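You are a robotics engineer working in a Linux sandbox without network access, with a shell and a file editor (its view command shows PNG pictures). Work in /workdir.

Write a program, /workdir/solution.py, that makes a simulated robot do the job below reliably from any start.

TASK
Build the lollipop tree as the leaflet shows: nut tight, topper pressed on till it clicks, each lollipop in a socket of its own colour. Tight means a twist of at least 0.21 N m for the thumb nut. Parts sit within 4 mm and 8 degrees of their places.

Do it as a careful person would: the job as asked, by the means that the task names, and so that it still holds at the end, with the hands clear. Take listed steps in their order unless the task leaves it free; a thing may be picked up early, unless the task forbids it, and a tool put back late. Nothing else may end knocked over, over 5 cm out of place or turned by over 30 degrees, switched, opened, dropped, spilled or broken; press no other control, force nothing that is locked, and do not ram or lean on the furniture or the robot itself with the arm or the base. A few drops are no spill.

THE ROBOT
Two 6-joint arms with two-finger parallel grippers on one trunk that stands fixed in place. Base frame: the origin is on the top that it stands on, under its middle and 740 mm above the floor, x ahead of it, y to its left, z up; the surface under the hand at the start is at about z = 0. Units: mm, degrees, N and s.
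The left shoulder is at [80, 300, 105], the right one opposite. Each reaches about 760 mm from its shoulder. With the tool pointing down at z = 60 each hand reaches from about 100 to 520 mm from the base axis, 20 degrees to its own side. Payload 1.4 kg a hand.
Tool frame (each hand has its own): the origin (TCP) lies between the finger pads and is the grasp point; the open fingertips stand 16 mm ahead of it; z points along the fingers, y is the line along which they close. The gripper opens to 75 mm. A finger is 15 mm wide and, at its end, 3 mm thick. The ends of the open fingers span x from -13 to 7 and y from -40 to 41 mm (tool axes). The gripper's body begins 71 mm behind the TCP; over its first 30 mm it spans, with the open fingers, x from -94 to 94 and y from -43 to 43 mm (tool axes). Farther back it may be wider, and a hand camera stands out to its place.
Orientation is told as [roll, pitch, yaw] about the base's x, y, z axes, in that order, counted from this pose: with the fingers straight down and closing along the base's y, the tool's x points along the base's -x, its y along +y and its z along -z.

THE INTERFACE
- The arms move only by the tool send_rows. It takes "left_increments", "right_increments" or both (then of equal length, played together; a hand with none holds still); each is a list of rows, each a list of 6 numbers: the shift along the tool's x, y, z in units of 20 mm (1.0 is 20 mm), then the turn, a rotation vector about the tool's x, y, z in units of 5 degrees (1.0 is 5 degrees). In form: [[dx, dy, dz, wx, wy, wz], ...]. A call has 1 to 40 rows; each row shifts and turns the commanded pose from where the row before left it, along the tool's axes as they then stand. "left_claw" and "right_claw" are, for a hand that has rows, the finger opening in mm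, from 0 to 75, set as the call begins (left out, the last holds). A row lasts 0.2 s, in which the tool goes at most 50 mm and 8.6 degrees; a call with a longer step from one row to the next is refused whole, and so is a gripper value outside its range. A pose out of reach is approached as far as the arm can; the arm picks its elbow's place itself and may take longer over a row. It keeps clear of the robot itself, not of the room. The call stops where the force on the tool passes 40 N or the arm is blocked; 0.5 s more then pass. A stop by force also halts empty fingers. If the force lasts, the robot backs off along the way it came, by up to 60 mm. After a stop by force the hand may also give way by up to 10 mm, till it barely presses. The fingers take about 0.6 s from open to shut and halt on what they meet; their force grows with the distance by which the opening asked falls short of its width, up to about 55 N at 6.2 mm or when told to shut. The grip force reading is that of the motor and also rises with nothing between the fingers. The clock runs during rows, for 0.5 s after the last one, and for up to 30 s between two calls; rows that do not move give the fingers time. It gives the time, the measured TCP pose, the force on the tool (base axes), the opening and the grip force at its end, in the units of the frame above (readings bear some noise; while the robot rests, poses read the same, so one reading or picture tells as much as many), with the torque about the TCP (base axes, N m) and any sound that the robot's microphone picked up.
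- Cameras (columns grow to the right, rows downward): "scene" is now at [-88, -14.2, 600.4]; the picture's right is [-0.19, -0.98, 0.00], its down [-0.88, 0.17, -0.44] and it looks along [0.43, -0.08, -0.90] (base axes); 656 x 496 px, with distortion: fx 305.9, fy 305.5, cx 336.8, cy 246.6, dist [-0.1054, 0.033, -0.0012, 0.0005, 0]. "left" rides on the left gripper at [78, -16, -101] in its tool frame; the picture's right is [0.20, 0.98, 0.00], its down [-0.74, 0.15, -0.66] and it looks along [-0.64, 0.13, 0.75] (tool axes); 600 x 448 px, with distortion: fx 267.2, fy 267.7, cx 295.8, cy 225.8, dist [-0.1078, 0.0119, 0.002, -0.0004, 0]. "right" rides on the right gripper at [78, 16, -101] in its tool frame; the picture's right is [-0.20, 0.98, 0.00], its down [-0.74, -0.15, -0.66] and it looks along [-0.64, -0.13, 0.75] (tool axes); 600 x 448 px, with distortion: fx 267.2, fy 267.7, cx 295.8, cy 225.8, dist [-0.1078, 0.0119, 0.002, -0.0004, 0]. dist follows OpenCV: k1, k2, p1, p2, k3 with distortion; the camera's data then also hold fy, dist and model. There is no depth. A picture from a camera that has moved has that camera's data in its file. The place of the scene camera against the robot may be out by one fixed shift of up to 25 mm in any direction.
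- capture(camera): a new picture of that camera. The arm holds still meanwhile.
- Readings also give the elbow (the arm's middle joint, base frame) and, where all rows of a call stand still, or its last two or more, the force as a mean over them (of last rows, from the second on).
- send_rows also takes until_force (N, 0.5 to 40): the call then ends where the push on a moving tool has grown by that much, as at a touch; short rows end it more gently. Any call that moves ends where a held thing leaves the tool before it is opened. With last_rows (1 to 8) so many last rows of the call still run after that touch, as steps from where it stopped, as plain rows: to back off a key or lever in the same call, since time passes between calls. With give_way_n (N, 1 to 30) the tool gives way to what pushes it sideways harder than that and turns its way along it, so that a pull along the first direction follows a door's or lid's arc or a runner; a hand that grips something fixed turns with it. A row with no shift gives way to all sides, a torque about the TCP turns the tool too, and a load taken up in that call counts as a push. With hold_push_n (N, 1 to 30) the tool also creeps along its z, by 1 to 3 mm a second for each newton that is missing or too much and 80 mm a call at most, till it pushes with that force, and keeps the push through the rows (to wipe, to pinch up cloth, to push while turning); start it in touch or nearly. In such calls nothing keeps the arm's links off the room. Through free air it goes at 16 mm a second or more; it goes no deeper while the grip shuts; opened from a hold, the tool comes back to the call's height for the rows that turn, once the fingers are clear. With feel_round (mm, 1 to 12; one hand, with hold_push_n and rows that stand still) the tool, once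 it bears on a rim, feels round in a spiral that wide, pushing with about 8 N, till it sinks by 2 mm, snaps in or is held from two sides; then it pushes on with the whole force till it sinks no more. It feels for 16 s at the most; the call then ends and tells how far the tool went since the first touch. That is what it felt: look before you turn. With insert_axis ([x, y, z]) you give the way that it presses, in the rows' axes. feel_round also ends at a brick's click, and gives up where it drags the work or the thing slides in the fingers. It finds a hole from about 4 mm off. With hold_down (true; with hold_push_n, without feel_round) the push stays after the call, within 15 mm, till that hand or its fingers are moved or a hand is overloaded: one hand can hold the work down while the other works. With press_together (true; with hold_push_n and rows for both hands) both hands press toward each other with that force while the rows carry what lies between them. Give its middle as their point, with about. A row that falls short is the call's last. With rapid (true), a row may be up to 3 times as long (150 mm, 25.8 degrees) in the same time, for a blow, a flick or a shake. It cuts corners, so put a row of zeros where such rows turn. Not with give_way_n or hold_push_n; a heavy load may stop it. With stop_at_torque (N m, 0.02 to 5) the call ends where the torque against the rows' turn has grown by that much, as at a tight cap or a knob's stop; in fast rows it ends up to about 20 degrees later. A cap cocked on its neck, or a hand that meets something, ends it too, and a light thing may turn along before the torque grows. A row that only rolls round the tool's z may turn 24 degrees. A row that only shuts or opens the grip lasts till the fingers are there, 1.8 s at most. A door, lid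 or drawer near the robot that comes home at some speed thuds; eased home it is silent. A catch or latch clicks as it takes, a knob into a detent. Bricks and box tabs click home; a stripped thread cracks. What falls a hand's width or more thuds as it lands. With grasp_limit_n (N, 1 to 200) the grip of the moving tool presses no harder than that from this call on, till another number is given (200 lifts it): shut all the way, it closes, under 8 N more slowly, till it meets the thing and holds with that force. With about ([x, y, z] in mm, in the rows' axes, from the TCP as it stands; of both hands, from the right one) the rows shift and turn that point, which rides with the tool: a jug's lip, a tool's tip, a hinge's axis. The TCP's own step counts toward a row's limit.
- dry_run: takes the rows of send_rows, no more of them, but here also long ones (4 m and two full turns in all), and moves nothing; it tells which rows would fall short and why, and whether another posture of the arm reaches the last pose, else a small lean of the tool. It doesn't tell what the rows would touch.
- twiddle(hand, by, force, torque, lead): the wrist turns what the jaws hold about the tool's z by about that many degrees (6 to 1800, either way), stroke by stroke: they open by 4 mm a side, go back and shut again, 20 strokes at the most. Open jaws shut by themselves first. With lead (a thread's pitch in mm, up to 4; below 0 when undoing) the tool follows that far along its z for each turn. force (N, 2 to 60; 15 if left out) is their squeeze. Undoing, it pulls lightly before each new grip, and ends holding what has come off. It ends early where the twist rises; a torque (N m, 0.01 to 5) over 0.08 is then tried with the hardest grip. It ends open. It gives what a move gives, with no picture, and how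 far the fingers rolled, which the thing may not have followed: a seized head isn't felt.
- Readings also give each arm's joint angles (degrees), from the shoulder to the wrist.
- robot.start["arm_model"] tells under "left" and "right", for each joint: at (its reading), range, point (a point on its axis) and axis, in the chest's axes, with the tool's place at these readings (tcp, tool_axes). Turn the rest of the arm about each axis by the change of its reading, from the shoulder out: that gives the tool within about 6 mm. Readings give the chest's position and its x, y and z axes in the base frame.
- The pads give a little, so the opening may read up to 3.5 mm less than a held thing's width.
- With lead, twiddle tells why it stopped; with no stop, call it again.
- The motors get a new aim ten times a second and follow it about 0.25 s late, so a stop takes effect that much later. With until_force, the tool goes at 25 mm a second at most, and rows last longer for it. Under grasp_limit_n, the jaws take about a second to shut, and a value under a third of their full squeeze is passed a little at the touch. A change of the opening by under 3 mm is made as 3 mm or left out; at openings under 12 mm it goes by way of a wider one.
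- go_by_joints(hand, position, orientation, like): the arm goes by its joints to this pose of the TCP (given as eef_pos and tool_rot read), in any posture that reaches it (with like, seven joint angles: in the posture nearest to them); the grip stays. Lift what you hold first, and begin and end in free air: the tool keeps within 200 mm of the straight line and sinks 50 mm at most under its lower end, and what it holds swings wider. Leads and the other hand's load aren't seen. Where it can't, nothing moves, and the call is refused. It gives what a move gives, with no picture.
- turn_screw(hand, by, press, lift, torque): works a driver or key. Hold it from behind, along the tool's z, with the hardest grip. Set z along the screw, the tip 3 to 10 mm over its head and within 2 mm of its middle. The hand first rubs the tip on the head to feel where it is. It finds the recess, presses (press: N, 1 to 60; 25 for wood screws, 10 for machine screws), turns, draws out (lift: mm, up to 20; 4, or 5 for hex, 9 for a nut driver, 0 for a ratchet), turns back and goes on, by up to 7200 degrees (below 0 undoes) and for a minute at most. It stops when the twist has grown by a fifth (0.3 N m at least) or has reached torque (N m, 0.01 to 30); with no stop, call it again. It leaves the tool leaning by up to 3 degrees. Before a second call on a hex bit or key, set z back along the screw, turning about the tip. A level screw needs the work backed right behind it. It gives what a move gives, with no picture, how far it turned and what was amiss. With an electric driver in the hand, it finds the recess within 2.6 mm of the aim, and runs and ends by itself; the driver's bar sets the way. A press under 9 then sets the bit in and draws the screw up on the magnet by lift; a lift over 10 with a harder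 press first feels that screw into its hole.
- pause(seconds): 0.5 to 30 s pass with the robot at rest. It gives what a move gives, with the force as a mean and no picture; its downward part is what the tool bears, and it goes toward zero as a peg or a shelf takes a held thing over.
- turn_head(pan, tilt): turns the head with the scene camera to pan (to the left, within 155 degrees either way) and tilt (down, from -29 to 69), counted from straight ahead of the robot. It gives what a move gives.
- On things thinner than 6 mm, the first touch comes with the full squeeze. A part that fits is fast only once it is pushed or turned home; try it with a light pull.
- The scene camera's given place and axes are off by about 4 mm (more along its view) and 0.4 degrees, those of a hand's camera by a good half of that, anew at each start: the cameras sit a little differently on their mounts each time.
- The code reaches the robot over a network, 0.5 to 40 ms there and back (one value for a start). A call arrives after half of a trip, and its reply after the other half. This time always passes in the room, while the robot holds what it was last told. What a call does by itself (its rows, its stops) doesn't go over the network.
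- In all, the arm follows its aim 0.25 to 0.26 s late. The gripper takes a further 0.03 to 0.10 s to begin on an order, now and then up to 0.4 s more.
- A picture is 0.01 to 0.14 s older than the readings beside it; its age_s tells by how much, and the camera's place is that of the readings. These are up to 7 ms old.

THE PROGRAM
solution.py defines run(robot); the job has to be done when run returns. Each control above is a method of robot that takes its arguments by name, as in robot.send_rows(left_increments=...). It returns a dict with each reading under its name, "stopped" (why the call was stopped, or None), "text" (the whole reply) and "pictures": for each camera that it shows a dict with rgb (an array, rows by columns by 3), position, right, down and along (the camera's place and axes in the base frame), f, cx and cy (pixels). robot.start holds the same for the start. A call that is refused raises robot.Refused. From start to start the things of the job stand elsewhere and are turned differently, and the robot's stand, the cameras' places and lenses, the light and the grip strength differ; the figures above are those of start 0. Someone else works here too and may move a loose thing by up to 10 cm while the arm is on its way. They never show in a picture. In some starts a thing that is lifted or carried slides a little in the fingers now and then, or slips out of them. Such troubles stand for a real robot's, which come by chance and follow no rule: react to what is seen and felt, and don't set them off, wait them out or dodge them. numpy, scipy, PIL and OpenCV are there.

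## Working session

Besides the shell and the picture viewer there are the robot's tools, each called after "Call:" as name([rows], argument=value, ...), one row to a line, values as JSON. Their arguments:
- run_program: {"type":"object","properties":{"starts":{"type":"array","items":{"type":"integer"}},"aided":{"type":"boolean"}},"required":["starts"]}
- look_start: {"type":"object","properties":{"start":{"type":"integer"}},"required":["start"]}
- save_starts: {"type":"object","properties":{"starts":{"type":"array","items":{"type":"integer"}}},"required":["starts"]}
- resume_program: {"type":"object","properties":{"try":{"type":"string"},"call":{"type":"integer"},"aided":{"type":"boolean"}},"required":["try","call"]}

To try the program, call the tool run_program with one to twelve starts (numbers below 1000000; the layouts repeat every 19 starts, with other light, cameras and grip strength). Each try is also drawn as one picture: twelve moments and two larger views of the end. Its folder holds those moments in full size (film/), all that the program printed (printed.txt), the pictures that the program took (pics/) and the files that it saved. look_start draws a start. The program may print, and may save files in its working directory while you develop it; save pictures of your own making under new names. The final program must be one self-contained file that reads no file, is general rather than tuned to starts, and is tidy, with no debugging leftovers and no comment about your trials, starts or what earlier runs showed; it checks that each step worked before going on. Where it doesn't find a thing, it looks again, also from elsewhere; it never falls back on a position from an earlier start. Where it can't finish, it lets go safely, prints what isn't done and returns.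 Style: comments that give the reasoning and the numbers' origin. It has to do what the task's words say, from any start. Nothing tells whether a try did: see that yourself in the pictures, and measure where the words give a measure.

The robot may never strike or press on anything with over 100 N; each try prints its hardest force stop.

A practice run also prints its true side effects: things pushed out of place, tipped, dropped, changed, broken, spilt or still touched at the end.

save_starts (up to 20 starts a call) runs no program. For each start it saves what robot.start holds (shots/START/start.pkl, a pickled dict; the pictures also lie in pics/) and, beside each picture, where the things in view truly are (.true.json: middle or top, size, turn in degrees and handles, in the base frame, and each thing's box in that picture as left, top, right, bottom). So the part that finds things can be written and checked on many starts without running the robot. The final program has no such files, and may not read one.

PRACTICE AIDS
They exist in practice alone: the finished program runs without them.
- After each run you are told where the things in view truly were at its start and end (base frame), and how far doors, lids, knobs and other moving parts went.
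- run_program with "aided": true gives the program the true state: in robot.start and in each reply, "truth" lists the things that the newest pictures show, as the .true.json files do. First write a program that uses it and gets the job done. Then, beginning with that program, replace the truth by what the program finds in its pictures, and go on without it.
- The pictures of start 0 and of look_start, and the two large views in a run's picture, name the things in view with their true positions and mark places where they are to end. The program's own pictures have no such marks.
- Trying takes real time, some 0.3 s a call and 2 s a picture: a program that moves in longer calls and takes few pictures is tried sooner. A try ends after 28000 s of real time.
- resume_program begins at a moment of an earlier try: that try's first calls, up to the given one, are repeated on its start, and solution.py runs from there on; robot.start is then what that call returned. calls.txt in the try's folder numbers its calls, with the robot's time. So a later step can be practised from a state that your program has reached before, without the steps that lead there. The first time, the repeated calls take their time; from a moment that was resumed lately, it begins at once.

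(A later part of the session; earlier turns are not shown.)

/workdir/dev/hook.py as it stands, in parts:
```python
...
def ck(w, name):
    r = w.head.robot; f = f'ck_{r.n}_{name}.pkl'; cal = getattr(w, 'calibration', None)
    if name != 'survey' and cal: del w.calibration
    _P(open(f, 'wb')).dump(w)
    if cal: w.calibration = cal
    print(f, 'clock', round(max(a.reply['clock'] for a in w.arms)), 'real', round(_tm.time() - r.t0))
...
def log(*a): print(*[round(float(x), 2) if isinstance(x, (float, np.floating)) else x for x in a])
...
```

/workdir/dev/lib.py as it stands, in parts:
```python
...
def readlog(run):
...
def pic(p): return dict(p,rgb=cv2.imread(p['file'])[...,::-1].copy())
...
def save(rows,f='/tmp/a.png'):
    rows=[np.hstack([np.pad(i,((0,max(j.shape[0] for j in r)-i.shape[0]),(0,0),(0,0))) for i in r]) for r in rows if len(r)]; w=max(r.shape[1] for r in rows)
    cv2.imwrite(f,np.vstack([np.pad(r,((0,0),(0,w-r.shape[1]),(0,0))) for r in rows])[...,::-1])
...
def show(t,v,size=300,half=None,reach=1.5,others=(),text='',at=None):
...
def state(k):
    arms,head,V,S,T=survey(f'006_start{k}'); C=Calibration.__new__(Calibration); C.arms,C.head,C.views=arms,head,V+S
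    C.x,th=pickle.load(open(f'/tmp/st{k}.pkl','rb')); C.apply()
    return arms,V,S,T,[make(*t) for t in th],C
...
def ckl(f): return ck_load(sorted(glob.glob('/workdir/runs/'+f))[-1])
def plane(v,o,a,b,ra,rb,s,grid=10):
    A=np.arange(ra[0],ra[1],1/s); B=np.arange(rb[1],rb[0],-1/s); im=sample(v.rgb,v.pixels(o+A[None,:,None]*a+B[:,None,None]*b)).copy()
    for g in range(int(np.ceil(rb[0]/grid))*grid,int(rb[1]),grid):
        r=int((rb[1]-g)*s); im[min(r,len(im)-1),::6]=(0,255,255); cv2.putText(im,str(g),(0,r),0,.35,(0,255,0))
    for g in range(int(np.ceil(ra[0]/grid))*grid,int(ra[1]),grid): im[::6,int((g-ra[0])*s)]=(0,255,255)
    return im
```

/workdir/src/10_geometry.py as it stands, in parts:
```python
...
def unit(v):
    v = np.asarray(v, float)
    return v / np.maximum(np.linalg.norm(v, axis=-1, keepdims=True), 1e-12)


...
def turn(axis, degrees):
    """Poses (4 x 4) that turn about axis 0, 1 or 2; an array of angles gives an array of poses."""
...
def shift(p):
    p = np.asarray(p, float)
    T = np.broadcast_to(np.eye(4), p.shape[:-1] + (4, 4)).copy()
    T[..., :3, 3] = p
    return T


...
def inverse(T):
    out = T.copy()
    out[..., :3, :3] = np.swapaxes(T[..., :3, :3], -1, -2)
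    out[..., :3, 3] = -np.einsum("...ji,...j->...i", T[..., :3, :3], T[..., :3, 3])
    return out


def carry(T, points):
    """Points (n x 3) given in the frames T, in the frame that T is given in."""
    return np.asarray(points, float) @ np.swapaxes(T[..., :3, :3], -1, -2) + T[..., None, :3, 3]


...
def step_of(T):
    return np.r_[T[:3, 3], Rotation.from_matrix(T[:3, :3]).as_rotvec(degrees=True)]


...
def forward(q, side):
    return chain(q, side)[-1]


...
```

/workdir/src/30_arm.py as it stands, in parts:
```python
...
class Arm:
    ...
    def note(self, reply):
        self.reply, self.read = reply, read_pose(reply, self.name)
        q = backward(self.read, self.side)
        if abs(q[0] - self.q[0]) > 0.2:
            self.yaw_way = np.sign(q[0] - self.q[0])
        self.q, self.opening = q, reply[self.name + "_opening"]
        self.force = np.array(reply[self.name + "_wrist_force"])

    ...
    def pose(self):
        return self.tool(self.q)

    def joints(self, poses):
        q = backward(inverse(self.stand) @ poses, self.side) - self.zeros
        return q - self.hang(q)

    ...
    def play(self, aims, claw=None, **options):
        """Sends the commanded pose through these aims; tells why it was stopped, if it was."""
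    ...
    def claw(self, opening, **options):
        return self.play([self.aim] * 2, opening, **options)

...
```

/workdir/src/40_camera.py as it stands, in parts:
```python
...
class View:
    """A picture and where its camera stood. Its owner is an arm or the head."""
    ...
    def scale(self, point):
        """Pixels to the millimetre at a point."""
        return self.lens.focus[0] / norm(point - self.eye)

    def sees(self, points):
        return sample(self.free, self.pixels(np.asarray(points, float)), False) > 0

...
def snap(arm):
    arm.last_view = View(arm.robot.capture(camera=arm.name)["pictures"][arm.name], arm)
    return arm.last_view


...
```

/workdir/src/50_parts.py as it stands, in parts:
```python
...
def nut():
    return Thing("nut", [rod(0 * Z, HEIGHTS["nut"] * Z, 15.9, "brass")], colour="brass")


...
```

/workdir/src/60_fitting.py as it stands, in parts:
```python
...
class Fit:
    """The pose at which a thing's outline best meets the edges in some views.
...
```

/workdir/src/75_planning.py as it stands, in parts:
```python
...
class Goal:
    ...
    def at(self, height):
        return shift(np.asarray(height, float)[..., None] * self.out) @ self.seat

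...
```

```bash
cd /workdir; cat src/75_planning.py src/80_handling.py src/85_building.py; cat dev/hook.py dev/build.sh dev/e3.py
```

```text
# ----------------------------------------------------------------------------------------------
# Choosing how to hold a thing
# ----------------------------------------------------------------------------------------------

TURNS = turn(2, np.arange(0, 360, 10.0))
FLIP = turn(0, 180)
LEAST_GAP = 1.5  # the hand's balls are that much too large in places
HOVER = 62  # from this height a thing is looked at, and to this it is lifted: it clears a rack's hole


def hold(thing, slant):
    """A thing's pose in the tool frame, with its axis slanting by this angle from the fingers to the camera."""
    if thing.kind in STALKED:  # a lollipop's head lies 13 mm over the table, and the tips stay 3.5 mm over it
        return shift((-2.5, 0, 6 if thing.kind == "lollipop" else 3)) @ turn(1, slant)
    # The tips reach 13 mm down a sleeve, and to 2.5 mm over the table or the tier's disc.
    floor = max(HEIGHTS[thing.kind] - 13, 6 if "tier" in thing.kind else 2.5)
    tilt = np.radians(180 - slant)
    return shift((-1, 0, 10)) @ turn(1, slant) @ shift(-(floor + 5.5 * np.cos(tilt) + 4 * abs(np.sin(tilt))) * Z)


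def holds(thing):
    """The holds in which a thing can be fitted, and what each costs (as mm of gap).

    A stick has to point to the camera's side, to be seen, and the nearer it lies to the fingers'
    line, the less of its tip's place is lost when the ball turns in the pads.
    """
    if thing.kind in STALKED:
        slants = np.array([48, 53, 58, 64, 71])
        return np.array([hold(thing, slant) for slant in slants]), np.abs(slants - 54) / 6
    tilts = np.array([-30, -20, -12, 12, 20, 26, 32])
    return np.array([hold(thing, 180 - tilt) for tilt in tilts]), np.abs(tilts) / 12


def upright(thing):
    """The thing's pose with no turn about its own axis where that doesn't matter."""
    return frame(thing.place, thing.axis, [0.01, 0, -1]) if thing.kind in STALKED else thing.pose


def way_out(thing):
    """The direction in which a thing is lifted: along its stick if it stands in a rack."""
    return -thing.axis if thing.kind == "lollipop" and thing.axis[2] < -0.85 else Z


def approaches(grasps, out):
    """For any array of grasp poses, the poses by which the hand comes to each and leaves it."""
    return shift(np.array([0, 18, 40, HOVER])[:, None] * out) @ grasps[..., None, :, :]


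def rest_of(thing):
    """What the fingers have to miss on the thing that they take: a stick, or the sockets."""
    return [Thing("rest", thing.solids[2:], thing.pose)] if thing.solids[2:] else []


def fitting_grasps(thing, poses):
    """For any array of a thing's poses, the tool's in each hold and at each turn about its axis."""
    return poses[..., None, None, :, :] @ TURNS @ inverse(holds(thing)[0])[:, None]


def other_grasps(thing):
    """More ways to take a lollipop or the topper, good only for laying it down elsewhere."""
    if thing.kind not in STALKED:
        return np.zeros((0, 4, 4))
    reversed_holds = np.array([hold(thing, slant) for slant in (-50, -60, -70)])
    grasps = [upright(thing) @ TURNS @ inverse(reversed_holds)[:, None]]
    if way_out(thing) is Z:  # the ball is the same from all sides
        from_above = np.array([hold(thing, 180 - tilt) for tilt in (-30, -15, 0, 15, 25)])
        grasps.append(shift(thing.place) @ turn(2, bearing(thing.axis)) @ TURNS @ inverse(from_above)[:, None])
    return np.concatenate(grasps).reshape(-1, 4, 4)


def askew(thing, grasps):
    """What grasps cost whose pads don't bear squarely on the band round a lying ball."""
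    if thing.kind not in STALKED or way_out(thing) is not Z:
        return 0
    return 20 * np.abs(grasps[..., 2, 1]) + 6 * np.abs(grasps[..., :3, 1] @ thing.axis)


class Goal:
    """Where a thing belongs: its seated pose, the way out of its seat, and how far out it begins.

    A part on the post may be let go a little early, to slide the rest, where the post's top would
    meet the hand.
    """

    def __init__(self, thing, seat, out, start, slides=(0,)):
        self.thing, self.seat, self.out, self.start, self.slides = thing, seat, out, start, slides

    def at(self, height):
        return shift(np.asarray(height, float)[..., None] * self.out) @ self.seat

    def rate(self, space, held, turns=TURNS):
        """For each hold and each turn about the thing's axis, a score (-99 if it won't do) and the slide."""
        scores, slides = np.full((len(held), len(turns)), -99.0), np.zeros((len(held), len(turns)))
        for slide in self.slides:
            heights = np.linspace(slide, self.start, 2 + int((self.start - slide) / 22))
            gaps = space.way_gap(self.at(heights) @ (turns @ inverse(held)[:, None])[:, :, None], scores < 0)
            score = np.where(gaps > LEAST_GAP, np.minimum(gaps, 12) + (40 - slide) / 5, -99)
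            slides[score > scores], scores = slide, np.maximum(score, scores)
        return scores, slides


# ----------------------------------------------------------------------------------------------
# Taking things and putting them down
# ----------------------------------------------------------------------------------------------

class Handling(Workplace):
    """The workplace, with the means to move what lies loose on it."""

    PLAY = 12  # the fingers open at least this much wider than the thing

    def __init__(self, robot):
        super().__init__(robot)
        self.failed = []  # grasps that came to nothing

    def grasp_scores(self, arm, thing, grasps, wanted=True, room=None):
        """A score for each grasp: by how clear the hand is, and how unlike it is to those that failed."""
        things = (room or self.room) + [t for t in self.things + self.tree if t is not thing] + rest_of(thing)
        gaps = Space(arm, things, width_of(thing) + self.PLAY).way_gap(approaches(grasps, way_out(thing)), wanted)
        scores = np.where(gaps > LEAST_GAP, 2 * np.minimum(gaps, 6), -99) - askew(thing, grasps)
        for failed in self.failed:
            alike = np.exp(2 * (np.sum(grasps[..., :3, :3] * failed[:3, :3], (-1, -2)) - 3))  # 1/e at 40 degrees
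            scores -= 12 * alike * (norm(grasps[..., :3, 3] - failed[:3, 3]) < 25)
        return scores

    def fitting_scores(self, goal):
        """For each arm, how well the goal is reached in each hold and turn of the grasp."""
        held, costs = holds(goal.thing)
        rated = []
        for arm in self.arms:
            scores = goal.rate(Space(arm, self.known(), width_of(goal.thing) + 10), held)[0]
            if "tier" in goal.thing.kind:  # its hole fits the post in two ways; the others fit in any
                scores = np.maximum(scores, np.roll(scores, len(TURNS) // 2, 1))
            else:
                scores = scores.max(1, keepdims=True) + np.zeros(len(TURNS))
            rated.append(scores - costs[:, None])
        return rated

    def best_grasp(self, things, rated):
        """Arm, thing and pose of the best grasp from which one of the things can be fitted; or None."""
        best, plan = -40, None
        for thing, (arm, fitting) in product(things, zip(self.arms, rated)):
            grasps = fitting_grasps(thing, upright(thing))
            scores = self.grasp_scores(arm, thing, grasps, fitting > -40) + fitting
            if scores.max() > best:
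                best, plan = scores.max(), (arm, thing, grasps[np.unravel_index(scores.argmax(), scores.shape)])
        return plan

    def free_spots(self, thing, rated, n=1500):
        """Poses in which a thing could lie clear of all others, and what each is worth as its next place."""
        places = self.rng.uniform([70, -520, 0], [520, 520, 0], (n, 3))
        poses = shift(places) @ turn(2, self.rng.uniform(0, 360, n)) @ laid_flat(thing.at(turn(1, 90 * (thing.kind in STALKED))))
        balls = load_balls(thing.at(np.eye(4)))
        middles = carry(poses, balls[:, :3])
        room = Obstacles(self.known([thing])).gap(middles, balls[:, 3])
        poses = poses[(room > 18) & self.on_table(middles, 50).all(1)][:250]
        # A place where no arm can take it for fitting is worth the more, the nearer it is to both.
        worth = -20 - np.max([norm(poses[:, :3, 3] - arm.foot) for arm in self.arms], 0) / 10
        turns = slice(18, 19) if thing.kind in STALKED else slice(0, None, 3)  # a lying stick is taken from above
        for arm, fitting in zip(self.arms, rated or []):
            space = Space(arm, self.known([thing]), width_of(thing) + 2 * self.PLAY)
            gaps = space.way_gap(approaches(fitting_grasps(thing, poses)[:, :, turns], Z), fitting[:, turns] > -40)
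            # Two holds that will do leave some room for it to roll.
            scores = np.sort(np.where(gaps > 4, 2 * np.minimum(gaps, 6) + fitting[:, turns], -99).reshape(len(poses), -1))
            worth = np.maximum(worth, (2 * scores[:, -1] + np.maximum(scores[:, -2], 0)) / 3)
        cramped = np.max([np.maximum(0, 200 - norm(poses[:, :3, 3] - t.place)) for t in self.room if t.kind == "trunk"], 0)
        return poses, worth - cramped / 12 - norm(poses[:, :3, 3] - thing.place) / 100

    def laying_plan(self, arm, thing, held, spots):
        """For each way that a thing is held (tool poses in its frame) and each spot, the tool's pose and a score."""
        if thing.kind in STALKED:  # it may lie on any side, so the fingers may point down
            rolls = turn(2, np.arange(0, 360, 2.0))
            held = rolls[(spots[0] @ rolls[:, None] @ held)[..., 2, 2].argmin(0)] @ held
        poses = spots @ held[:, None]
        gaps = Space(arm, self.known([thing]), width_of(thing) + self.PLAY).way_gap(approaches(poses, Z))
        return poses, np.where(gaps > 0, 2 * np.minimum(gaps, 6), -999)

    def best_shift(self, thing, rated, room=None):
        """Score, arm and grasp for laying a thing where it is better taken, with the spots and their worth."""
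        spots, worth = self.free_spots(thing, rated)
        grasps = np.concatenate([fitting_grasps(thing, upright(thing)).reshape(-1, 4, 4), other_grasps(thing)])
        best, plan = -300, None
        for arm in self.arms if len(spots) else []:
            scores = self.grasp_scores(arm, thing, grasps, room=room)
            good = np.argsort(-scores - self.rng.uniform(0, 3, len(scores)))[:24]
            good = good[scores[good] > -40]
            near = np.argsort(-np.where(norm(spots[:, :3, 3] - arm.foot) < 480, worth, -999))[:50]
            if len(good):
                laying = self.laying_plan(arm, thing, inverse(upright(thing)) @ grasps[good], spots[near])[1]
                total = scores[good] + (laying + worth[near]).max(1)
                if total.max() > best:
                    best, plan = total.max(), (arm, thing, grasps[good[total.argmax()]], spots, worth)
        return best, plan

    def reach(self, arm, pose):
        self.park(but=arm)
        self.travel(arm, arm.joints(pose))

    def pick(self, arm, thing, grasp):
        """Takes a thing and lifts it; tells whether it did. If things aren't as known, it looks for them instead."""
        out, before, others = way_out(thing), thing.at(upright(thing)), self.known([thing])

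        def room(play, grasp):
            return Space(arm, others + rest_of(thing), width_of(thing) + play).way_gap(approaches(grasp[None], out))[0]

        play = max((26, 20, self.PLAY), key=lambda play: min(play / 2, room(play, grasp) + 4))
        if abs(arm.opening - width_of(thing) - play) > 1:
            arm.claw(width_of(thing) + play)
        self.reach(arm, shift(HOVER * out) @ grasp)
        view = snap(arm)
        fit = refit(thing, [view], others, (6, 3, 1.2))
        log("seen", thing.name, belief(thing, fit), fit.pose[:3, 3] - thing.place)
        lost = [t for t in self.things if t is not thing and t.kind != "leaflet" and norm(t.place - thing.place) < 220 and self.gone(t, [view])]
        lost += [thing] * int(belief(thing, fit) < 0.4)
        if lost:
            log("lost", [t.name for t in lost])
            self.things = [t for t in self.things if t not in lost]
            self.search(lost[-1].place * [1, 1, 0])
            return False
        thing.pose = fit.pose
        if len(thing.solids) > 1:
            grasp = upright(thing) @ inverse(before.pose) @ grasp
        else:  # it looks the same however it is turned
            grasp = shift(thing.place - before.place) @ grasp
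        if norm(middle_of(thing) - middle_of(before)) > 3 and room(play, grasp) < 0:
            return False
        self.failed.append(grasp)
        if arm.line(shift(7 * out) @ grasp):
            raise Trouble("the hand met something")
        arm.settle(grasp, carry(inverse(grasp), [middle_of(thing)])[0])
        arm.claw(0)
        log("shut", arm.opening, arm.reply[arm.name + "_grip_force"], step_of(inverse(grasp) @ arm.pose), arm.force)
        self.things.remove(thing)
        if not -4.5 < arm.opening - width_of(thing) < 3:
            arm.claw(width_of(thing) + play)
            arm.line(shift(HOVER * out) @ grasp)
            self.search(thing.place * [1, 1, 0])
            return False
        arm.load = thing.at(inverse(arm.pose) @ thing.pose)
        arm.load.pose = shift(-middle_of(arm.load) * Y) @ arm.load.pose  # the fingers have drawn it to their middle
        self.failed.pop()
        arm.line(shift(HOVER * out) @ grasp, 8)
        self.measure_load(arm)
        return True

    def measure_load(self, arm):
        """Finds how the held thing sits in the fingers; tells how sure that is."""
        view = snap(arm)
        held = arm.load.at(view.tool @ arm.load.pose)
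        fit = Fit(held, [view], (2, 1, 2, 2, 5, 3), (4, 2, 1), self.things + self.tree, view.tool)
        log("held", belief(held, fit), step_of(inverse(view.tool) @ fit.pose @ inverse(arm.load.pose)), arm.opening)
        if belief(held, fit) > 0.3:
            arm.load.pose = inverse(view.tool) @ fit.pose
        return belief(held, fit)

    def let_go(self, arm, pose):
        """Opens the fingers by 5 mm a side; gives the thing, in this pose."""
        thing, arm.load = arm.load.at(pose), None
        arm.claw(width_of(thing) + 10)
        return thing

    def lay_down(self, arm, spots, worth):
        thing = arm.load.at(arm.pose @ arm.load.pose)
        poses, scores = (a[0] for a in self.laying_plan(arm, thing, inverse(arm.load.pose)[None], spots)) if len(spots) else ([], [])
        if not len(spots) or scores.max() < 0:
            raise Trouble(f"there is no room to lay the {thing.name} down")
        pose = poses[(scores + worth).argmax()]
        self.reach(arm, shift(HOVER * Z) @ pose)
        arm.line(shift(7 * Z) @ pose, 8)
        arm.settle(shift(0.5 * Z) @ pose, middle_of(arm.load), 1.0)
        self.things.append(self.let_go(arm, laid_flat(arm.load.at(arm.pose @ arm.load.pose))))
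        arm.line(shift(HOVER * Z) @ pose)
        log("laid", self.things[-1].place)

    def shift_aside(self, things, rated):
        """Lays one of the things where it can be taken for fitting, or else clears a neighbour out of the way."""
        neighbours = [t for t in self.things if t not in things and t.kind not in ("rack", "leaflet")
                      and any(norm(t.place - thing.place) < 130 for thing in things)]
        tight = trunk([arm.foot for arm in self.arms], 2) + [t for t in self.room if t.kind != "trunk"]
        for choice, wanted, room in ((things, rated, None), (things, rated, tight), (neighbours, None, None)):
            _, plan = max([self.best_shift(thing, wanted, room) for thing in choice] + [(-999, None)], key=lambda plan: plan[0])
            if plan:
                usual, self.room = self.room, room or self.room
                try:
                    taken = self.pick(*plan[:3])
                finally:
                    self.room = usual
                if taken:
                    self.lay_down(plan[0], *plan[3:])
                return
        raise Trouble(f"no hand can take the {things[0].name}")

    def fetch(self, goal):
        """Gets the goal's part into a hand, held so that it can be fitted; gives that arm."""
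        rated = self.fitting_scores(goal)
        if max(scores.max() for scores in rated) < -40:
            raise Trouble(f"no hand can reach the place of the {goal.thing.name}")
        for _ in range(8):
            things = [thing for thing in self.things if thing.name == goal.thing.name]
            plan = self.best_grasp(things, rated)
            if not things:
                self.search()
                if not any(thing.name == goal.thing.name for thing in self.things):
                    break
            elif not plan:
                self.shift_aside(things, rated)
            elif self.pick(*plan):
                return plan[0]
        raise Trouble(f"the {goal.thing.name} couldn't be found or taken")


# ----------------------------------------------------------------------------------------------
# Building the tree
# ----------------------------------------------------------------------------------------------

class Builder(Handling):
    """The leaflet's steps."""

    def measure_post(self):
        """Finds the post's place and turn from straight above, where its chamfer shows grey on red."""
        thing = self.tree[0]
        views = self.look_at(thing.place + CHAMFER * Z, 2, (120, 160), (82, 90))
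        if not views:
            raise Trouble("no arm can look down the post")
        yaws, scores = np.arange(0, 180, 3.0), 0
        spots = [(a * x, b * y, CHAMFER + 1) for x, y in ((6.5, 0), (6.5, 3), (0, 7), (3, 7)) for a in (-1, 1) for b in (-1, 1)]
        for view in views:
            red = likeness(tint(view.colours(carry(shift(thing.place) @ turn(2, yaws), spots))), "red")
            scores = scores + red[:, 8:].sum(1) - red[:, :8].sum(1)
        rough = shift(thing.place) @ turn(2, yaws[ndimage.gaussian_filter1d(scores, 3, mode="wrap").argmax()])
        fits = [Fit(Thing("chamfer", thing.solids[3:], rough), [view], (2, 2, 0.1, 0.1, 0.1, 10), (2.5, 1.2, 0.8)) for view in views]
        steps = [step_of(inverse(rough) @ fit.pose) for fit in fits if fit.quality > 0.5]
        if not steps:
            raise Trouble("the post's turn can't be made out")
        thing.pose = rough @ pose_of(np.median(steps, 0) * [1, 1, 0, 0, 0, 1])
        log("post", thing.place, bearing(thing.pose[:3, 0]), np.array(steps)[:, 5])


# ---- dev only ----
import pickle as _pk, time as _tm, os as _os, traceback as _tb
np.set_printoptions(linewidth=200, suppress=True, precision=1)
class Spy:
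    def __init__(s, robot):
        s._r = robot; s.start = robot.start; s.Refused = robot.Refused; s.n = 0; s.log = [('start', {}, s._lite(robot.start))]; s.truth = {}; s.t0=_tm.time(); s._see(robot.start)
    def _see(s, r):
        if r.get('truth'): s.truth = r['truth']
    def _lite(s, r):
        r = dict(r)
        if r.get('pictures'): r['pictures'] = {k: {a: b for a, b in p.items() if a != 'rgb'} for k, p in r['pictures'].items()}
        return r
    def __getattr__(s, name):
        if name.startswith('_'): raise AttributeError(name)
        def call(**kw):
            r = getattr(s._r, name)(**kw); s.n += 1; s.log.append((name, kw, s._lite(r))); s._see(r)
            return r
        return call
    def dump(s): _pk.dump(s.log, open('log.pkl', 'wb'))
class _P(_pk.Pickler):
    def persistent_id(s, o):
        if isinstance(o, Spy): return 'robot'
        if isinstance(o, type) and globals().get(o.__name__) is o and o.__name__ not in ('Rotation',): return o.__name__
def ck_load(f, robot=None):
    class U(_pk.Unpickler):
        def persistent_load(s, n): return robot if n == 'robot' else globals()[n]
    import gzip
    return U(open(f, 'rb')).load()
def ck(w, name):
    r = w.head.robot; f = f'ck_{r.n}_{name}.pkl'; cal = getattr(w, 'calibration', None)
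    if name != 'survey' and cal: del w.calibration
    _P(open(f, 'wb')).dump(w)
    if cal: w.calibration = cal
    print(f, 'clock', round(max(a.reply['clock'] for a in w.arms)), 'real', round(_tm.time() - r.t0))
def _resume(robot):
    if robot.start.get('clock', 0) == 0 and 'left_eef_pos' in robot.start and not _os.path.exists('/workdir/dev/resume.txt'): return None
    f = open('/workdir/dev/resume.txt').read().strip(); w = ck_load('/workdir/runs/' + f, robot); robot.n = int(f.split('ck_')[1].split('_')[0]); return w
def run(robot):
    robot = Spy(robot)
    try: experiment(robot, _resume(robot))
    except Exception: print(_tb.format_exc()[-900:])
    finally: robot.dump()
def log(*a): print(*[round(float(x), 2) if isinstance(x, (float, np.floating)) else x for x in a])
def tru(robot, name, near):
    c = [t for t in robot.truth if t['name'] == name]
    t = min(c, key=lambda t: norm(np.array(t['centre']) - near)) if c else None
    return t and (np.array(t['centre']), t.get('yaw'), t.get('tilt'))
#!/bin/bash
# build.sh [dev files...]
cd /workdir; cat src/*.py > solution.py; for f in "$@"; do cat dev/$f >> solution.py; done; python -c "import ast;ast.parse(open('solution.py').read())" && wc -l solution.py
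def experiment(robot, w):
    w.room = trunk([a.foot for a in w.arms], 12) + w.room[3:]
    w.__class__ = Builder; w.failed = []
    b = w.tree[0]; t = next(t for t in w.things if t.kind == 'nut')
    goal = Goal(t, b.pose @ shift(120.5 * Z), Z, 36)
    fs = w.fitting_scores; w.fitting_scores = lambda g: [np.where((np.arange(7) <= 2)[:, None], r, -99) for r in fs(g)]
    arm = w.fetch(goal); del w.fitting_scores
    sc, sl = goal.rate(Space(arm, w.known(), 42), arm.load.pose[None]); 
    ok = sc[0] > 12; k = next(k for k in range(36) if ok[k] and not ok[(k + 1) % 36]); n = next(n for n in range(36) if not ok[k - n]) - 1
    G = lambda a, z: b.pose @ shift(z * Z) @ turn(2, 10 * k - a) @ inverse(arm.load.pose); pt = arm.load.place
    def st(): return step_of(inverse(b.pose) @ arm.pose @ arm.load.pose)[:3], arm.force, np.array(arm.reply[arm.name + '_wrist_torque']) * 10
    w.reach(arm, G(0, 159)); arm.settle(G(0, 155), pt); snap(arm); w.nut = (arm, k, n); ck(w, 'hover')
    for z in (152, 150, 148, 146, 144):
        s = arm.line(G(0, z), 2, z == 152, until_force=15); log(z, s, *st())
        if st()[0][2] > z + 4: break
    snap(arm); ck(w, 'touch')
    h = st()[0][2]; L = arm.load; log('n', n)
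    for i in range(5):
        aims = [forward(arm.joints(G(a, h - 1.5 - a / 360 * 1.25)), arm.side) for a in np.linspace(0, 10 * n, int(10 * n / 7) + 2)]
        s = arm.play(aims + aims[-1:], 0, stop_at_torque=0.15); log('turn', s, *st(), arm.opening, [l for l in arm.reply['text'].split('\n') if not l.startswith(('left', 'right', 'clock', 'chest', 'head'))])
        if s: break
        arm.load = None; arm.claw(42); v = snap(arm); f = Fit(nut().at(b.pose @ shift(h * Z)), [v], (.3, .3, 6, .2, .2, 1), (5, 2, 1)); log('nut z', f.pose[2, 3], f.quality)
        aims = [forward(arm.joints(b.pose @ shift(h * Z) @ turn(2, 10 * k - a) @ inverse(L.pose)), arm.side) for a in np.linspace(10 * n, 0, int(10 * n / 7) + 2)]
        arm.play(aims + aims[-1:]); arm.claw(0); arm.load = L
    w.L = L; ck(w, 'turned')
```

```bash
cd /workdir; cat runs/013_start1/printed.txt; ls runs/013_start1 runs/013_start1/pics; cat dev/lib.py; cat dev/calls.py; python dev/calls.py 013_start1 0 200 | tail -25 | cut -c1-260
```

```text
seen nut 0.92 [-0.  -0.5  0. ]
shut 29.8 50.9 [0.9 0.1 0.4 0.1 0.2 0.1] [-0.4 -0.8  0.1]
held 0.7 [-0.2  0.3  0.1 -0.1  0.1  0.1] 29.8
laid [179.1 -92.8   0. ]
seen nut 0.83 [ 1.7  0.4 -0. ]
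shut 31.7 51.6 [-0.   0.5 -0.8 -0.2  0.1  0.2] [ 0.3 -0.2 -0.5]
held 1.0 [ 0.6  0.9 -0.3 -0.3 -1.9 -0.2] 31.7
ck_212_hover.pkl clock 355 real 103
152 None [  0.4  -0.4 152.4] [ 1.9  1.  -0.3] [-0.2  0.  -0.5]
150 None [ -0.1  -0.6 151.5] [0.7 0.2 1.2] [ 0.   0.1 -0.1]
148 None [ -0.3  -0.8 151.4] [0.7 0.4 5.2] [ 0.2  0.4 -0.1]
146 None [ -0.2  -0.7 151.3] [0.  0.4 5.9] [0.  0.1 0. ]
ck_217_touch.pkl clock 359 real 113
n 15
turn None [  0.2  -0.5 146.7] [ 1.4 -0.1 -0.3] [-0.4 -0.1 -0.1] 31.7 []
nut z 149.37 0.04
Traceback (most recent call last):
  File "solution.py", line 1865, in run
    try: experiment(robot, _resume(robot))
         ~~~~~~~~~~^^^^^^^^^^^^^^^^^^^^^^^
  File "solution.py", line 1892, in experiment
    s = arm.play(aims + aims[-1:], 0, stop_at_torque=0.15); log('turn', s, *st(), arm.opening, [l for l in arm.reply['text'].split('\n') if not l.startswith(('left', 'right', 'clock', 'chest', 'head'))])
  File "solution.py", line 446, in play
    raise Trouble(f"the {lost.name} slipped out of the fingers")
<run_path>.Trouble: the nut slipped out of the fingers

runs/013_start1:
calls.txt
ck_212_hover.pkl
ck_217_touch.pkl
film
film.png
log.pkl
pics
printed.txt
solution.py

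runs/013_start1/pics:
213_right.json
213_right.png
216_right.json
216_right.png
225_right.json
225_right.png
234_right.json
234_right.png
242_right.json
242_right.png
250_right.json
250_right.png
255_right.json
255_right.png
258_right.json
258_right.png
import glob,pickle,time,sys,os
for _f in sorted(glob.glob('/workdir/src/*.py')): exec(compile(open(_f).read(),_f,'exec'))
np.set_printoptions(linewidth=200,suppress=True,precision=2)
def readlog(run):
    run=run if '/' in run else '/workdir/runs/'+run
    L=pickle.load(open(run+'/log.pkl','rb')); files=sorted(glob.glob(run+'/pics/*.png'),key=lambda f:int(os.path.basename(f).split('_')[0]))
    for c in L[0][2]['pictures']: L[0][2]['pictures'][c]['file']=f'{run}/pics/000_{c}.png'
    files=[f for f in files if not os.path.basename(f).startswith('000')]
    for n,kw,r in L[1:]:
        for c in (r.get('pictures') or {}):
            f=files.pop(0); assert f.endswith(c+'.png'),(f,c); r['pictures'][c]['file']=f
    return L
def pic(p): return dict(p,rgb=cv2.imread(p['file'])[...,::-1].copy())
class _R: pass
def survey(run,cal=True):
    L=readlog(run); R=_R(); R.start=L[0][2]; arms=[Arm(R,n) for n in('left','right')]; V=[];S=[];head=Head(R);truth={}
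    for n,kw,r in L[1:]:
        if n=='capture':
            c=kw['camera']
            if c=='scene': S.append(View(pic(r['pictures'][c]),head))
            else: V.append(View(pic(r['pictures'][c]),arms[c=='right']))
        else:
            for a in arms: a.note(r)
        for t in r.get('truth') or []: truth[(t['name'],)+tuple(t['centre'])]=t
    return arms,head,V,S,list(truth.values())
def centre(t): return t.place+t.axis*{'lollipop':32.4,'short sleeve':11,'long sleeve':22.5,'large tier':15,'small tier':15}.get(t.kind,0)
def versus(things,T):
    E=[]
    for t in things:
        c=[np.array(u['centre'])-centre(t) for u in T if u['name']==t.name]
        if c and min(norm(np.array(c)))<25: E.append(np.r_[centre(t),-min(c,key=norm)])
    return np.array(E)
def rigid(E):
    A=np.c_[np.r_[np.c_[np.ones(len(E)),np.zeros(len(E)),-E[:,1],E[:,0]],np.c_[np.zeros(len(E)),np.ones(len(E)),E[:,0],E[:,1]]]]; b=np.r_[E[:,3],E[:,4]]; w=np.ones(len(b))
    for _ in range(5): s=np.linalg.lstsq(A*w[:,None],b*w,rcond=None)[0]; w=1/np.sqrt(1+(A@s-b)**2)
    return s*[1,1,57.3,1000],np.median(abs(A@s-b))
def make(kind,colour,pose,h):
    t={'lollipop':lambda:lollipop(colour),'topper':topper,'nut':nut,'base':base,'leaflet':leaflet,'rack':lambda:rack(192 if h>85 else 144)}.get(kind,lambda:(tier if 'tier' in kind else sleeve)(kind))()
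    return t.at(pose)
def save(rows,f='/tmp/a.png'):
    rows=[np.hstack([np.pad(i,((0,max(j.shape[0] for j in r)-i.shape[0]),(0,0),(0,0))) for i in r]) for r in rows if len(r)]; w=max(r.shape[1] for r in rows)
    cv2.imwrite(f,np.vstack([np.pad(r,((0,0),(0,w-r.shape[1]),(0,0))) for r in rows])[...,::-1])
def tile(L,n,f='/tmp/a.png'): save([L[i:i+n] for i in range(0,len(L),n)],f)
def ortho(V,z,x0,x1,y0,y1,s,fn=None):
    xs=np.arange(x1,x0,-1/s); ys=np.arange(y1,y0,-1/s)
    P=np.stack(np.broadcast_arrays(xs[:,None],ys[None,:],float(z)),-1); L=[]
    for v in V:
        uv=v.pixels(P); im=sample(fn(v) if fn else v.rgb,uv).astype(np.float32); im[sample(v.free,uv,False)==0]=np.nan; L.append(im)
    import warnings; warnings.simplefilter('ignore')
    return np.nan_to_num(np.nanmedian(L,0))
def label(im,t,p=(4,14)): im=np.ascontiguousarray(im); cv2.putText(im,str(t),p,0,.45,(0,255,255)); return im
def show(t,v,size=300,half=None,reach=1.5,others=(),text='',at=None):
    a,b=t.bounds(); c=(a+b)/2 if at is None else at; half=half or norm(b-a)/2; u=v.pixels(c); s=size/2/(half*v.scale(c)*1.1)
    im=cv2.warpAffine(v.rgb,np.array([[s,0,size/2-s*u[0]],[0,s,size/2-s*u[1]]]),(size,size),flags=cv2.INTER_CUBIC)
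    if reach:
        e=Edges(t,v,reach,others)
        for p,q,w in zip(v.pixels(carry(t.pose,e.points)),e.pixels,e.strength):
            cv2.circle(im,tuple(((p-u)*s+size/2).round().astype(int).tolist()),1,(0,255,255) if w>.3 else (0,0,255),-1)
            if w>.3: cv2.circle(im,tuple(((q-u)*s+size/2).round().astype(int).tolist()),0,(255,255,255),-1); cv2.line(im,tuple(((p-u)*s+size/2).round().astype(int).tolist()),tuple(((q-u)*s+size/2).round().astype(int).tolist()),(0,255,0))
    return label(im,text)
def state(k):
    arms,head,V,S,T=survey(f'006_start{k}'); C=Calibration.__new__(Calibration); C.arms,C.head,C.views=arms,head,V+S
    C.x,th=pickle.load(open(f'/tmp/st{k}.pkl','rb')); C.apply()
    return arms,V,S,T,[make(*t) for t in th],C
exec(open('/workdir/dev/hook.py').read().split('def _resume')[0])
np.set_printoptions(linewidth=200,suppress=True,precision=2)
def ckl(f): return ck_load(sorted(glob.glob('/workdir/runs/'+f))[-1])
def plane(v,o,a,b,ra,rb,s,grid=10):
    A=np.arange(ra[0],ra[1],1/s); B=np.arange(rb[1],rb[0],-1/s); im=sample(v.rgb,v.pixels(o+A[None,:,None]*a+B[:,None,None]*b)).copy()
    for g in range(int(np.ceil(rb[0]/grid))*grid,int(rb[1]),grid):
        r=int((rb[1]-g)*s); im[min(r,len(im)-1),::6]=(0,255,255); cv2.putText(im,str(g),(0,r),0,.35,(0,255,0))
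    for g in range(int(np.ceil(ra[0]/grid))*grid,int(ra[1]),grid): im[::6,int((g-ra[0])*s)]=(0,255,255)
    return im
import pickle,sys,numpy as np
np.set_printoptions(linewidth=200,suppress=True,precision=1)
L=pickle.load(open(f'/workdir/runs/{sys.argv[1]}/log.pkl','rb')); a,b=int(sys.argv[2]),int(sys.argv[3])
for i,(n,kw,r) in list(enumerate(L))[a:b]:
    if n!='send_rows': print(i,n,{k:v for k,v in kw.items()}); continue
    h='left' if 'left_increments' in kw else 'right'; o={k:v for k,v in kw.items() if 'incr' not in k}
    extra=[l for l in r['text'].split('\n') if not l.startswith(('left_','right_','clock','chest','head'))]
    print(i,h[0],len(kw[h+'_increments']),o,r['clock'],np.array(r[h+'_eef_pos']),np.array(r[h+'_wrist_force']),r[h+'_opening'],r['stopped'],' '.join(extra)[:int(sys.argv[4]) if len(sys.argv)>4 else 200])
21 r 3 {} 334.1 [186.5 -87.7  20.5] [ 0.2 -0.7  0.8] 51.8 None right joints allow a turn about the tool's z of: [0.0, -240.0]
22 r 2 {} 335.1 [186.4 -87.7  20.2] [1.5 0.2 0. ] 51.8 None right joints allow a turn about the tool's z of: [0.0, -240.0]
23 r 2 {} 336.0 [185.8 -88.2  20.2] [ 0.8 -1.4 -0.6] 51.8 None right joints allow a turn about the tool's z of: [0.0, -240.0]
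24 r 2 {} 336.9 [186.7 -86.3  21.9] [0.7 0.1 1.4] 51.8 None right joints allow a turn about the tool's z of: [0.0, -240.0]
25 r 2 {'right_claw': 0.0} 338.0 [186.5 -86.8  21.8] [ 0.3 -0.2 -0.5] 31.7 None right joints allow a turn about the tool's z of: [0.0, -240.0]
26 r 9 {} 340.3 [185.1 -89.6  79.5] [ 0.9 -0.2 -1.2] 31.7 None right joints allow a turn about the tool's z of: [0.0, -240.0]
27 capture {'camera': 'right'}
28 r 40 {} 348.9 [ 313.7 -135.6  201.8] [ 1.   0.5 -0.1] 31.7 None right joints allow a turn about the tool's z of: [210.0, -40.0]
29 r 9 {} 351.2 [ 310.5 -179.   177.2] [-1.3 -0.4 -0.1] 31.7 None right joints allow a turn about the tool's z of: [200.0, -40.0]
30 r 2 {} 352.1 [ 312.2 -181.   175.6] [-0.9 -0.8 -0.2] 31.7 None right joints allow a turn about the tool's z of: [200.0, -40.0]
31 r 2 {} 353.1 [ 314.6 -179.5  175.2] [ 0.1 -0.5 -1.5] 31.7 None right joints allow a turn about the tool's z of: [200.0, -40.0]
32 r 2 {} 354.0 [ 314.1 -179.3  175.3] [ 0.7 -0.6 -0.6] 31.7 None right joints allow a turn about the tool's z of: [200.0, -40.0]
33 r 2 {} 354.9 [ 311.4 -181.   175.6] [-0.1 -0.3 -1.2] 31.7 None right joints allow a turn about the tool's z of: [200.0, -40.0]
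34 capture {'camera': 'right'}
35 r 3 {'until_force': 15} 356.1 [ 313.4 -179.3  172.9] [ 1.9  1.  -0.3] 31.7 None right joints allow a turn about the tool's z of: [200.0, -40.0]
36 r 4 {'until_force': 15} 357.4 [ 313.4 -179.9  172. ] [0.7 0.2 1.2] 31.7 None right joints allow a turn about the tool's z of: [200.0, -40.0]
37 r 2 {'until_force': 15} 358.3 [ 313.6 -180.1  171.9] [0.7 0.4 5.2] 31.7 None right joints allow a turn about the tool's z of: [200.0, -40.0]
38 r 2 {'until_force': 15} 359.2 [ 313.4 -180.1  171.8] [0.  0.4 5.9] 31.7 None right joints allow a turn about the tool's z of: [200.0, -40.0]
39 capture {'camera': 'right'}
40 r 24 {'right_claw': 0.0, 'stop_at_torque': 0.15} 364.6 [ 313.1 -175.1  167.7] [ 1.4 -0.1 -0.3] 31.7 None right joints allow a turn about the tool's z of: [40.0, -210.0]
41 r 2 {'right_claw': 42.0} 365.7 [ 311.9 -176.2  168.2] [ 0.1  0.  -1. ] 41.6 None right joints allow a turn about the tool's z of: [40.0, -210.0]
42 capture {'camera': 'right'}
43 r 24 {} 371.1 [ 312.4 -181.9  171.1] [-1.  -1.4  0. ] 41.6 None right joints allow a turn about the tool's z of: [200.0, -40.0]
44 r 2 {'right_claw': 0.0} 372.2 [ 312.4 -182.   171.1] [ 0.5 -0.1  0. ] 0.0 None right joints allow a turn about the tool's z of: [200.0, -40.0]
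45 r 24 {'right_claw': 0.0, 'stop_at_torque': 0.15} 377.5 [ 310.2 -175.6  169.9] [0.5 0.1 0.1] 0.0 None right joints allow a turn about the tool's z of: [40.0, -210.0]
```

```bash
cd /workdir; cat > /tmp/t.py <<'E'
exec(open('/workdir/dev/lib.py').read())
w=ckl('013_start1/ck_217*'); L=readlog('013_start1'); arm=w.arms[1]; b=w.tree[0]
for n,kw,r in L[1:43]:
    if n=='send_rows': arm.note(r)
v=View(pic(L[42][2]['pictures']['right']),arm)
ims=[]
for z in (121,125,129,133,137):
    t=nut().at(b.pose@shift(z*Z)); f=Fit(t,[v],(.3,.3,4,.2,.2,1),(3,2,1)); print(z,f.pose[2,3],f.quality)
t=nut().at(f.pose)
side=unit(np.cross(Z,v.eye-b.place))
im=plane(v,b.place,side,Z,(-30,30),(105,175),8,5)
save([[show(t,v,560,40),im]])
E
python /tmp/t.py; ls runs/013_start1/film
```

```text
121 118.35674623586016 0.030303030303030304
125 130.9645288637149 0.08571428571428572
129 130.81457636548197 0.1
133 135.2687863118875 0.04285714285714286
137 142.88109871584183 0.08571428571428572
00_294s.png
01_294s.png
02_310s.png
03_310s.png
04_331s.png
05_331s.png
06_349s.png
07_349s.png
08_371s.png
09_371s.png
10_378s.png
11_378s.png
```

View /tmp/a.png

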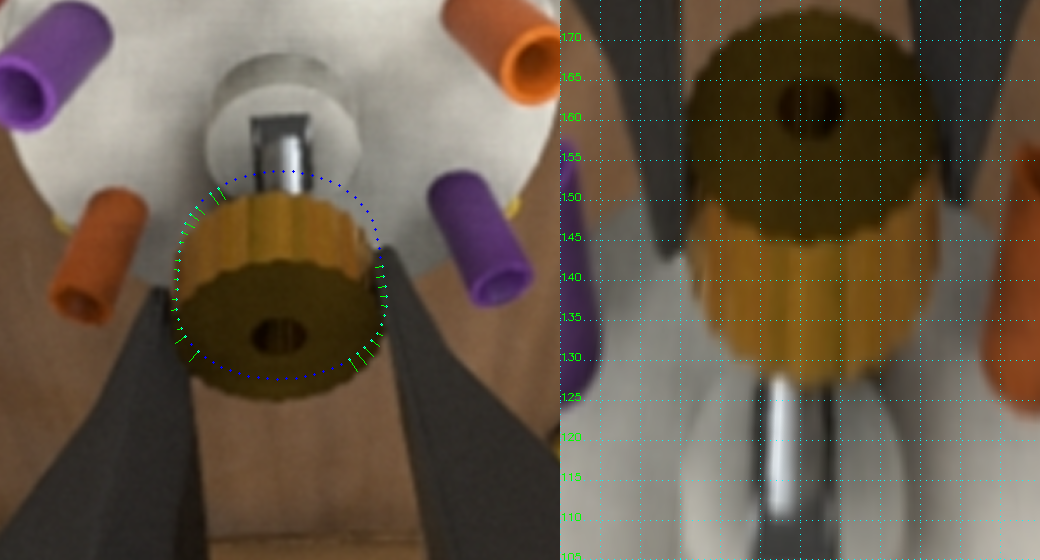

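```bash
cd /workdir; sed -i "s#v=View(pic(L\[42\]\[2\]\['pictures'\]\['right'\]),arm)#print([(i,r['pictures']['right']['file'][-14:]) for i,(n,k,r) in enumerate(L) if n=='capture']);v=View(pic(dict(L[42][2]['pictures']['right'],file='runs/013_start1/pics/258_right.png')),arm)#" /tmp/t.py; python /tmp/t.py; tail -5 runs/013_start1/calls.txt | cut -c1-200
```

```text
[(3, '/213_right.png'), (11, '/216_right.png'), (19, '/225_right.png'), (27, '/234_right.png'), (34, '/242_right.png'), (39, '/250_right.png'), (42, '/255_right.png')]
121 127.5728061799795 0.7391304347826086
125 127.6343482213723 0.7246376811594203
129 127.66188623665467 0.7246376811594203
133 127.71609094347068 0.7101449275362319
137 136.04594661342426 0.2
219 365.7 s send_rows
220 365.7 s capture
221 371.1 s send_rows
222 372.2 s send_rows
223 377.5 s send_rows
```

View /tmp/a.png

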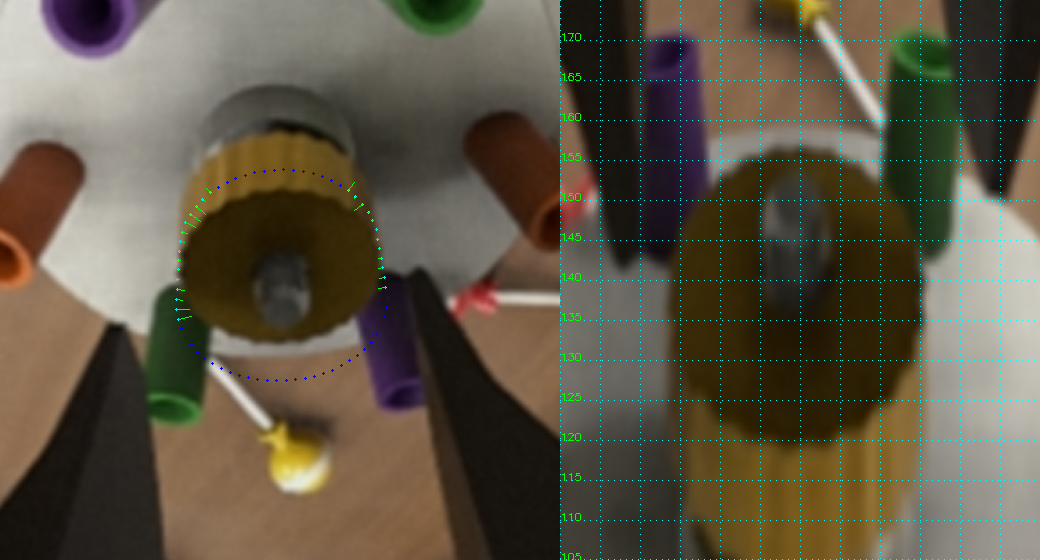

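```bash
cd /workdir; cat > /tmp/t2.py <<'E'
exec(open('/workdir/dev/lib.py').read())
arms,V,S,T,th,C=state(1) if os.path.exists('/tmp/st1.pkl') else (None,)*6
lf=[t for t in th if t.kind=='leaflet'][0]
o=carry(lf.pose@turn(1,22.4),[(0,0,0)])[0]; R=(lf.pose@turn(1,22.4))[:3,:3]
c=o+R[:,2]*146
best=sorted([v for v in V+S if v.sees(c)],key=lambda v:-v.scale(c)*abs(unit(v.eye-c)@R[:,0]))[0]
im=plane(best,o,-R[:,1],R[:,2],(-215,215),(0,295),3.4,1000)
cv2.imwrite('/tmp/b.png',im[...,::-1]); print(best.scale(c))
E
python /tmp/t2.py; ls /tmp/*.png | head -30
```

```text
0.8157432711826035
/tmp/a.png
/tmp/b.png
/tmp/m0.png
/tmp/m1.png
/tmp/m2.png
/tmp/m3.png
```

View /tmp/b.png

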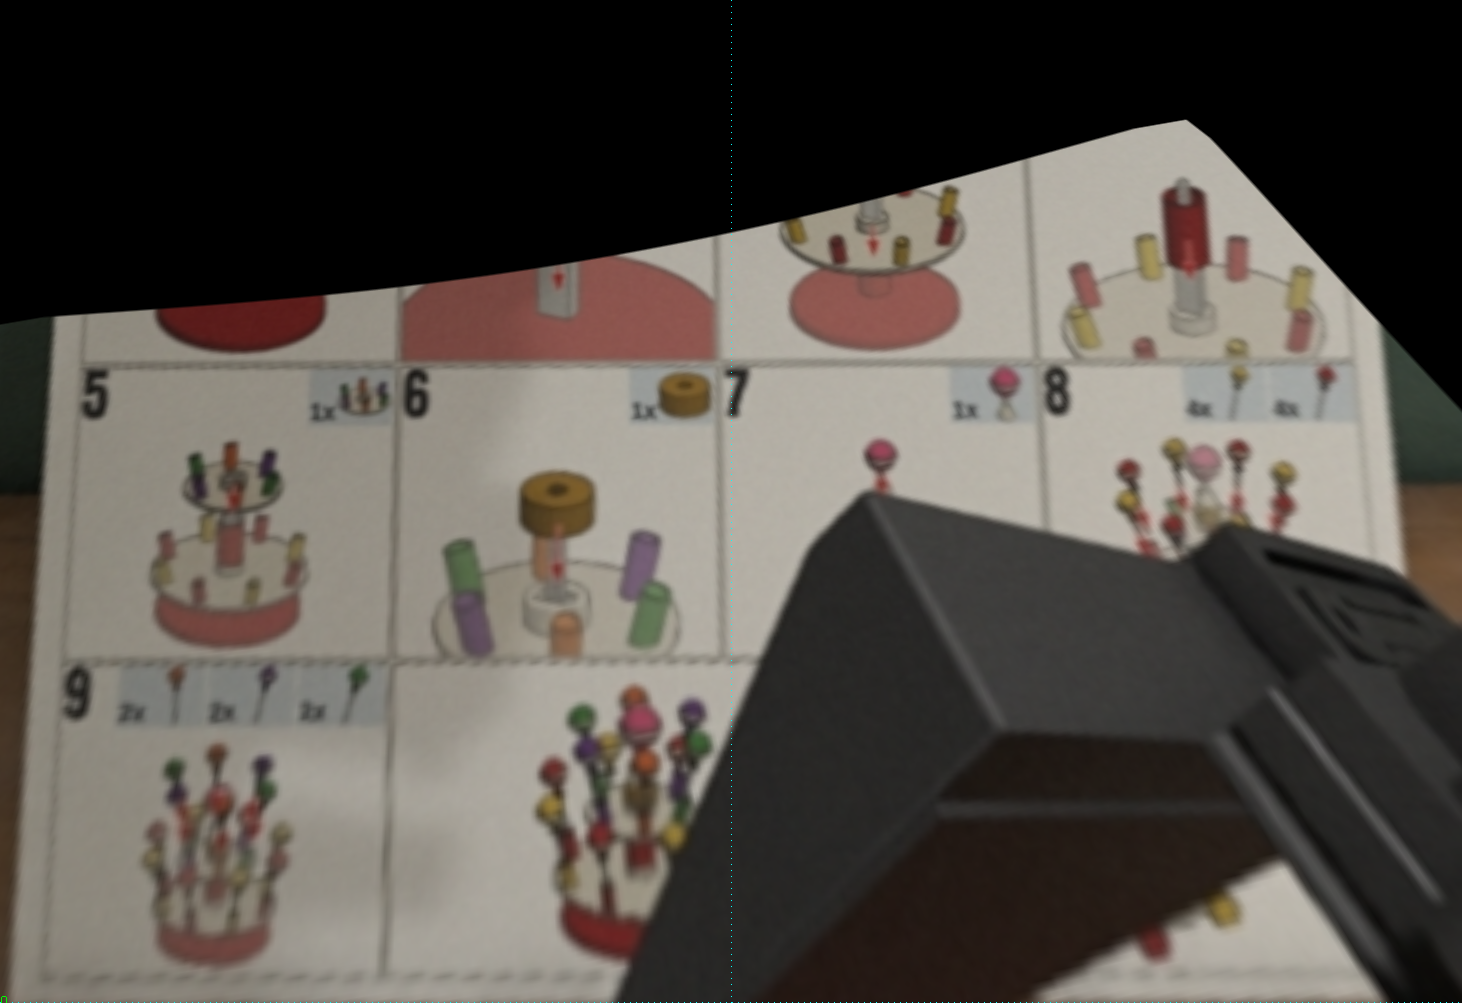

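```bash
cd /workdir; echo 013_start1/ck_217_touch.pkl > dev/resume.txt; cat >> dev/hook.py <<'E'
def extra(arm): return [l for l in arm.reply['text'].split('\n') if l and not l.startswith(('left_', 'right_', 'clock', 'chest', 'head')) and 'allow a turn' not in l]
E
cat > dev/e5.py <<'E'
def experiment(robot, w):
    b = w.tree[0]; arm, k, n = w.nut; L = arm.load
    G = lambda a, z: b.pose @ shift(z * Z) @ turn(2, 10 * k - a) @ inverse(L.pose); pt = L.place
    def st(): return step_of(inverse(b.pose) @ arm.pose @ L.pose)[:3], arm.force, np.array(arm.reply[arm.name + '_wrist_torque']) * 100
    s = arm.play([arm.aim] * 2, hold_push_n=8, feel_round=3, insert_axis=(-L.axis).tolist()); log('feel', s, *st(), extra(arm), arm.reply['clock'])
    snap(arm); ck(w, 'down')
    h = st()[0][2]
    for i in range(22):
        aims = [forward(arm.joints(G(a, h - 1.0 - a / 360 * 1.25)), arm.side) for a in np.linspace(0, 10 * n, int(10 * n / 7) + 2)]
        s = arm.play(aims + aims[-1:], 0, stop_at_torque=0.15); log(i, s, *st(), arm.opening, extra(arm))
        if s: break
        arm.load = None; arm.claw(42); v = snap(arm); f = Fit(nut().at(b.pose @ shift(h * Z)), [v], (.3, .3, 3, .2, .2, 1), (3, 2, 1)); log('   z', f.pose[2, 3], f.quality)
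        if f.quality > .5: h = f.pose[2, 3]
        aims = [forward(arm.joints(G(a, h)), arm.side) for a in np.linspace(10 * n, 0, int(10 * n / 7) + 2)]
        arm.play(aims + aims[-1:]); arm.claw(0); arm.load = L
    w.L = L; w.h = h; ck(w, 'turned')
E
dev/build.sh hook.py e5.py
```

```text
1889 solution.py
```

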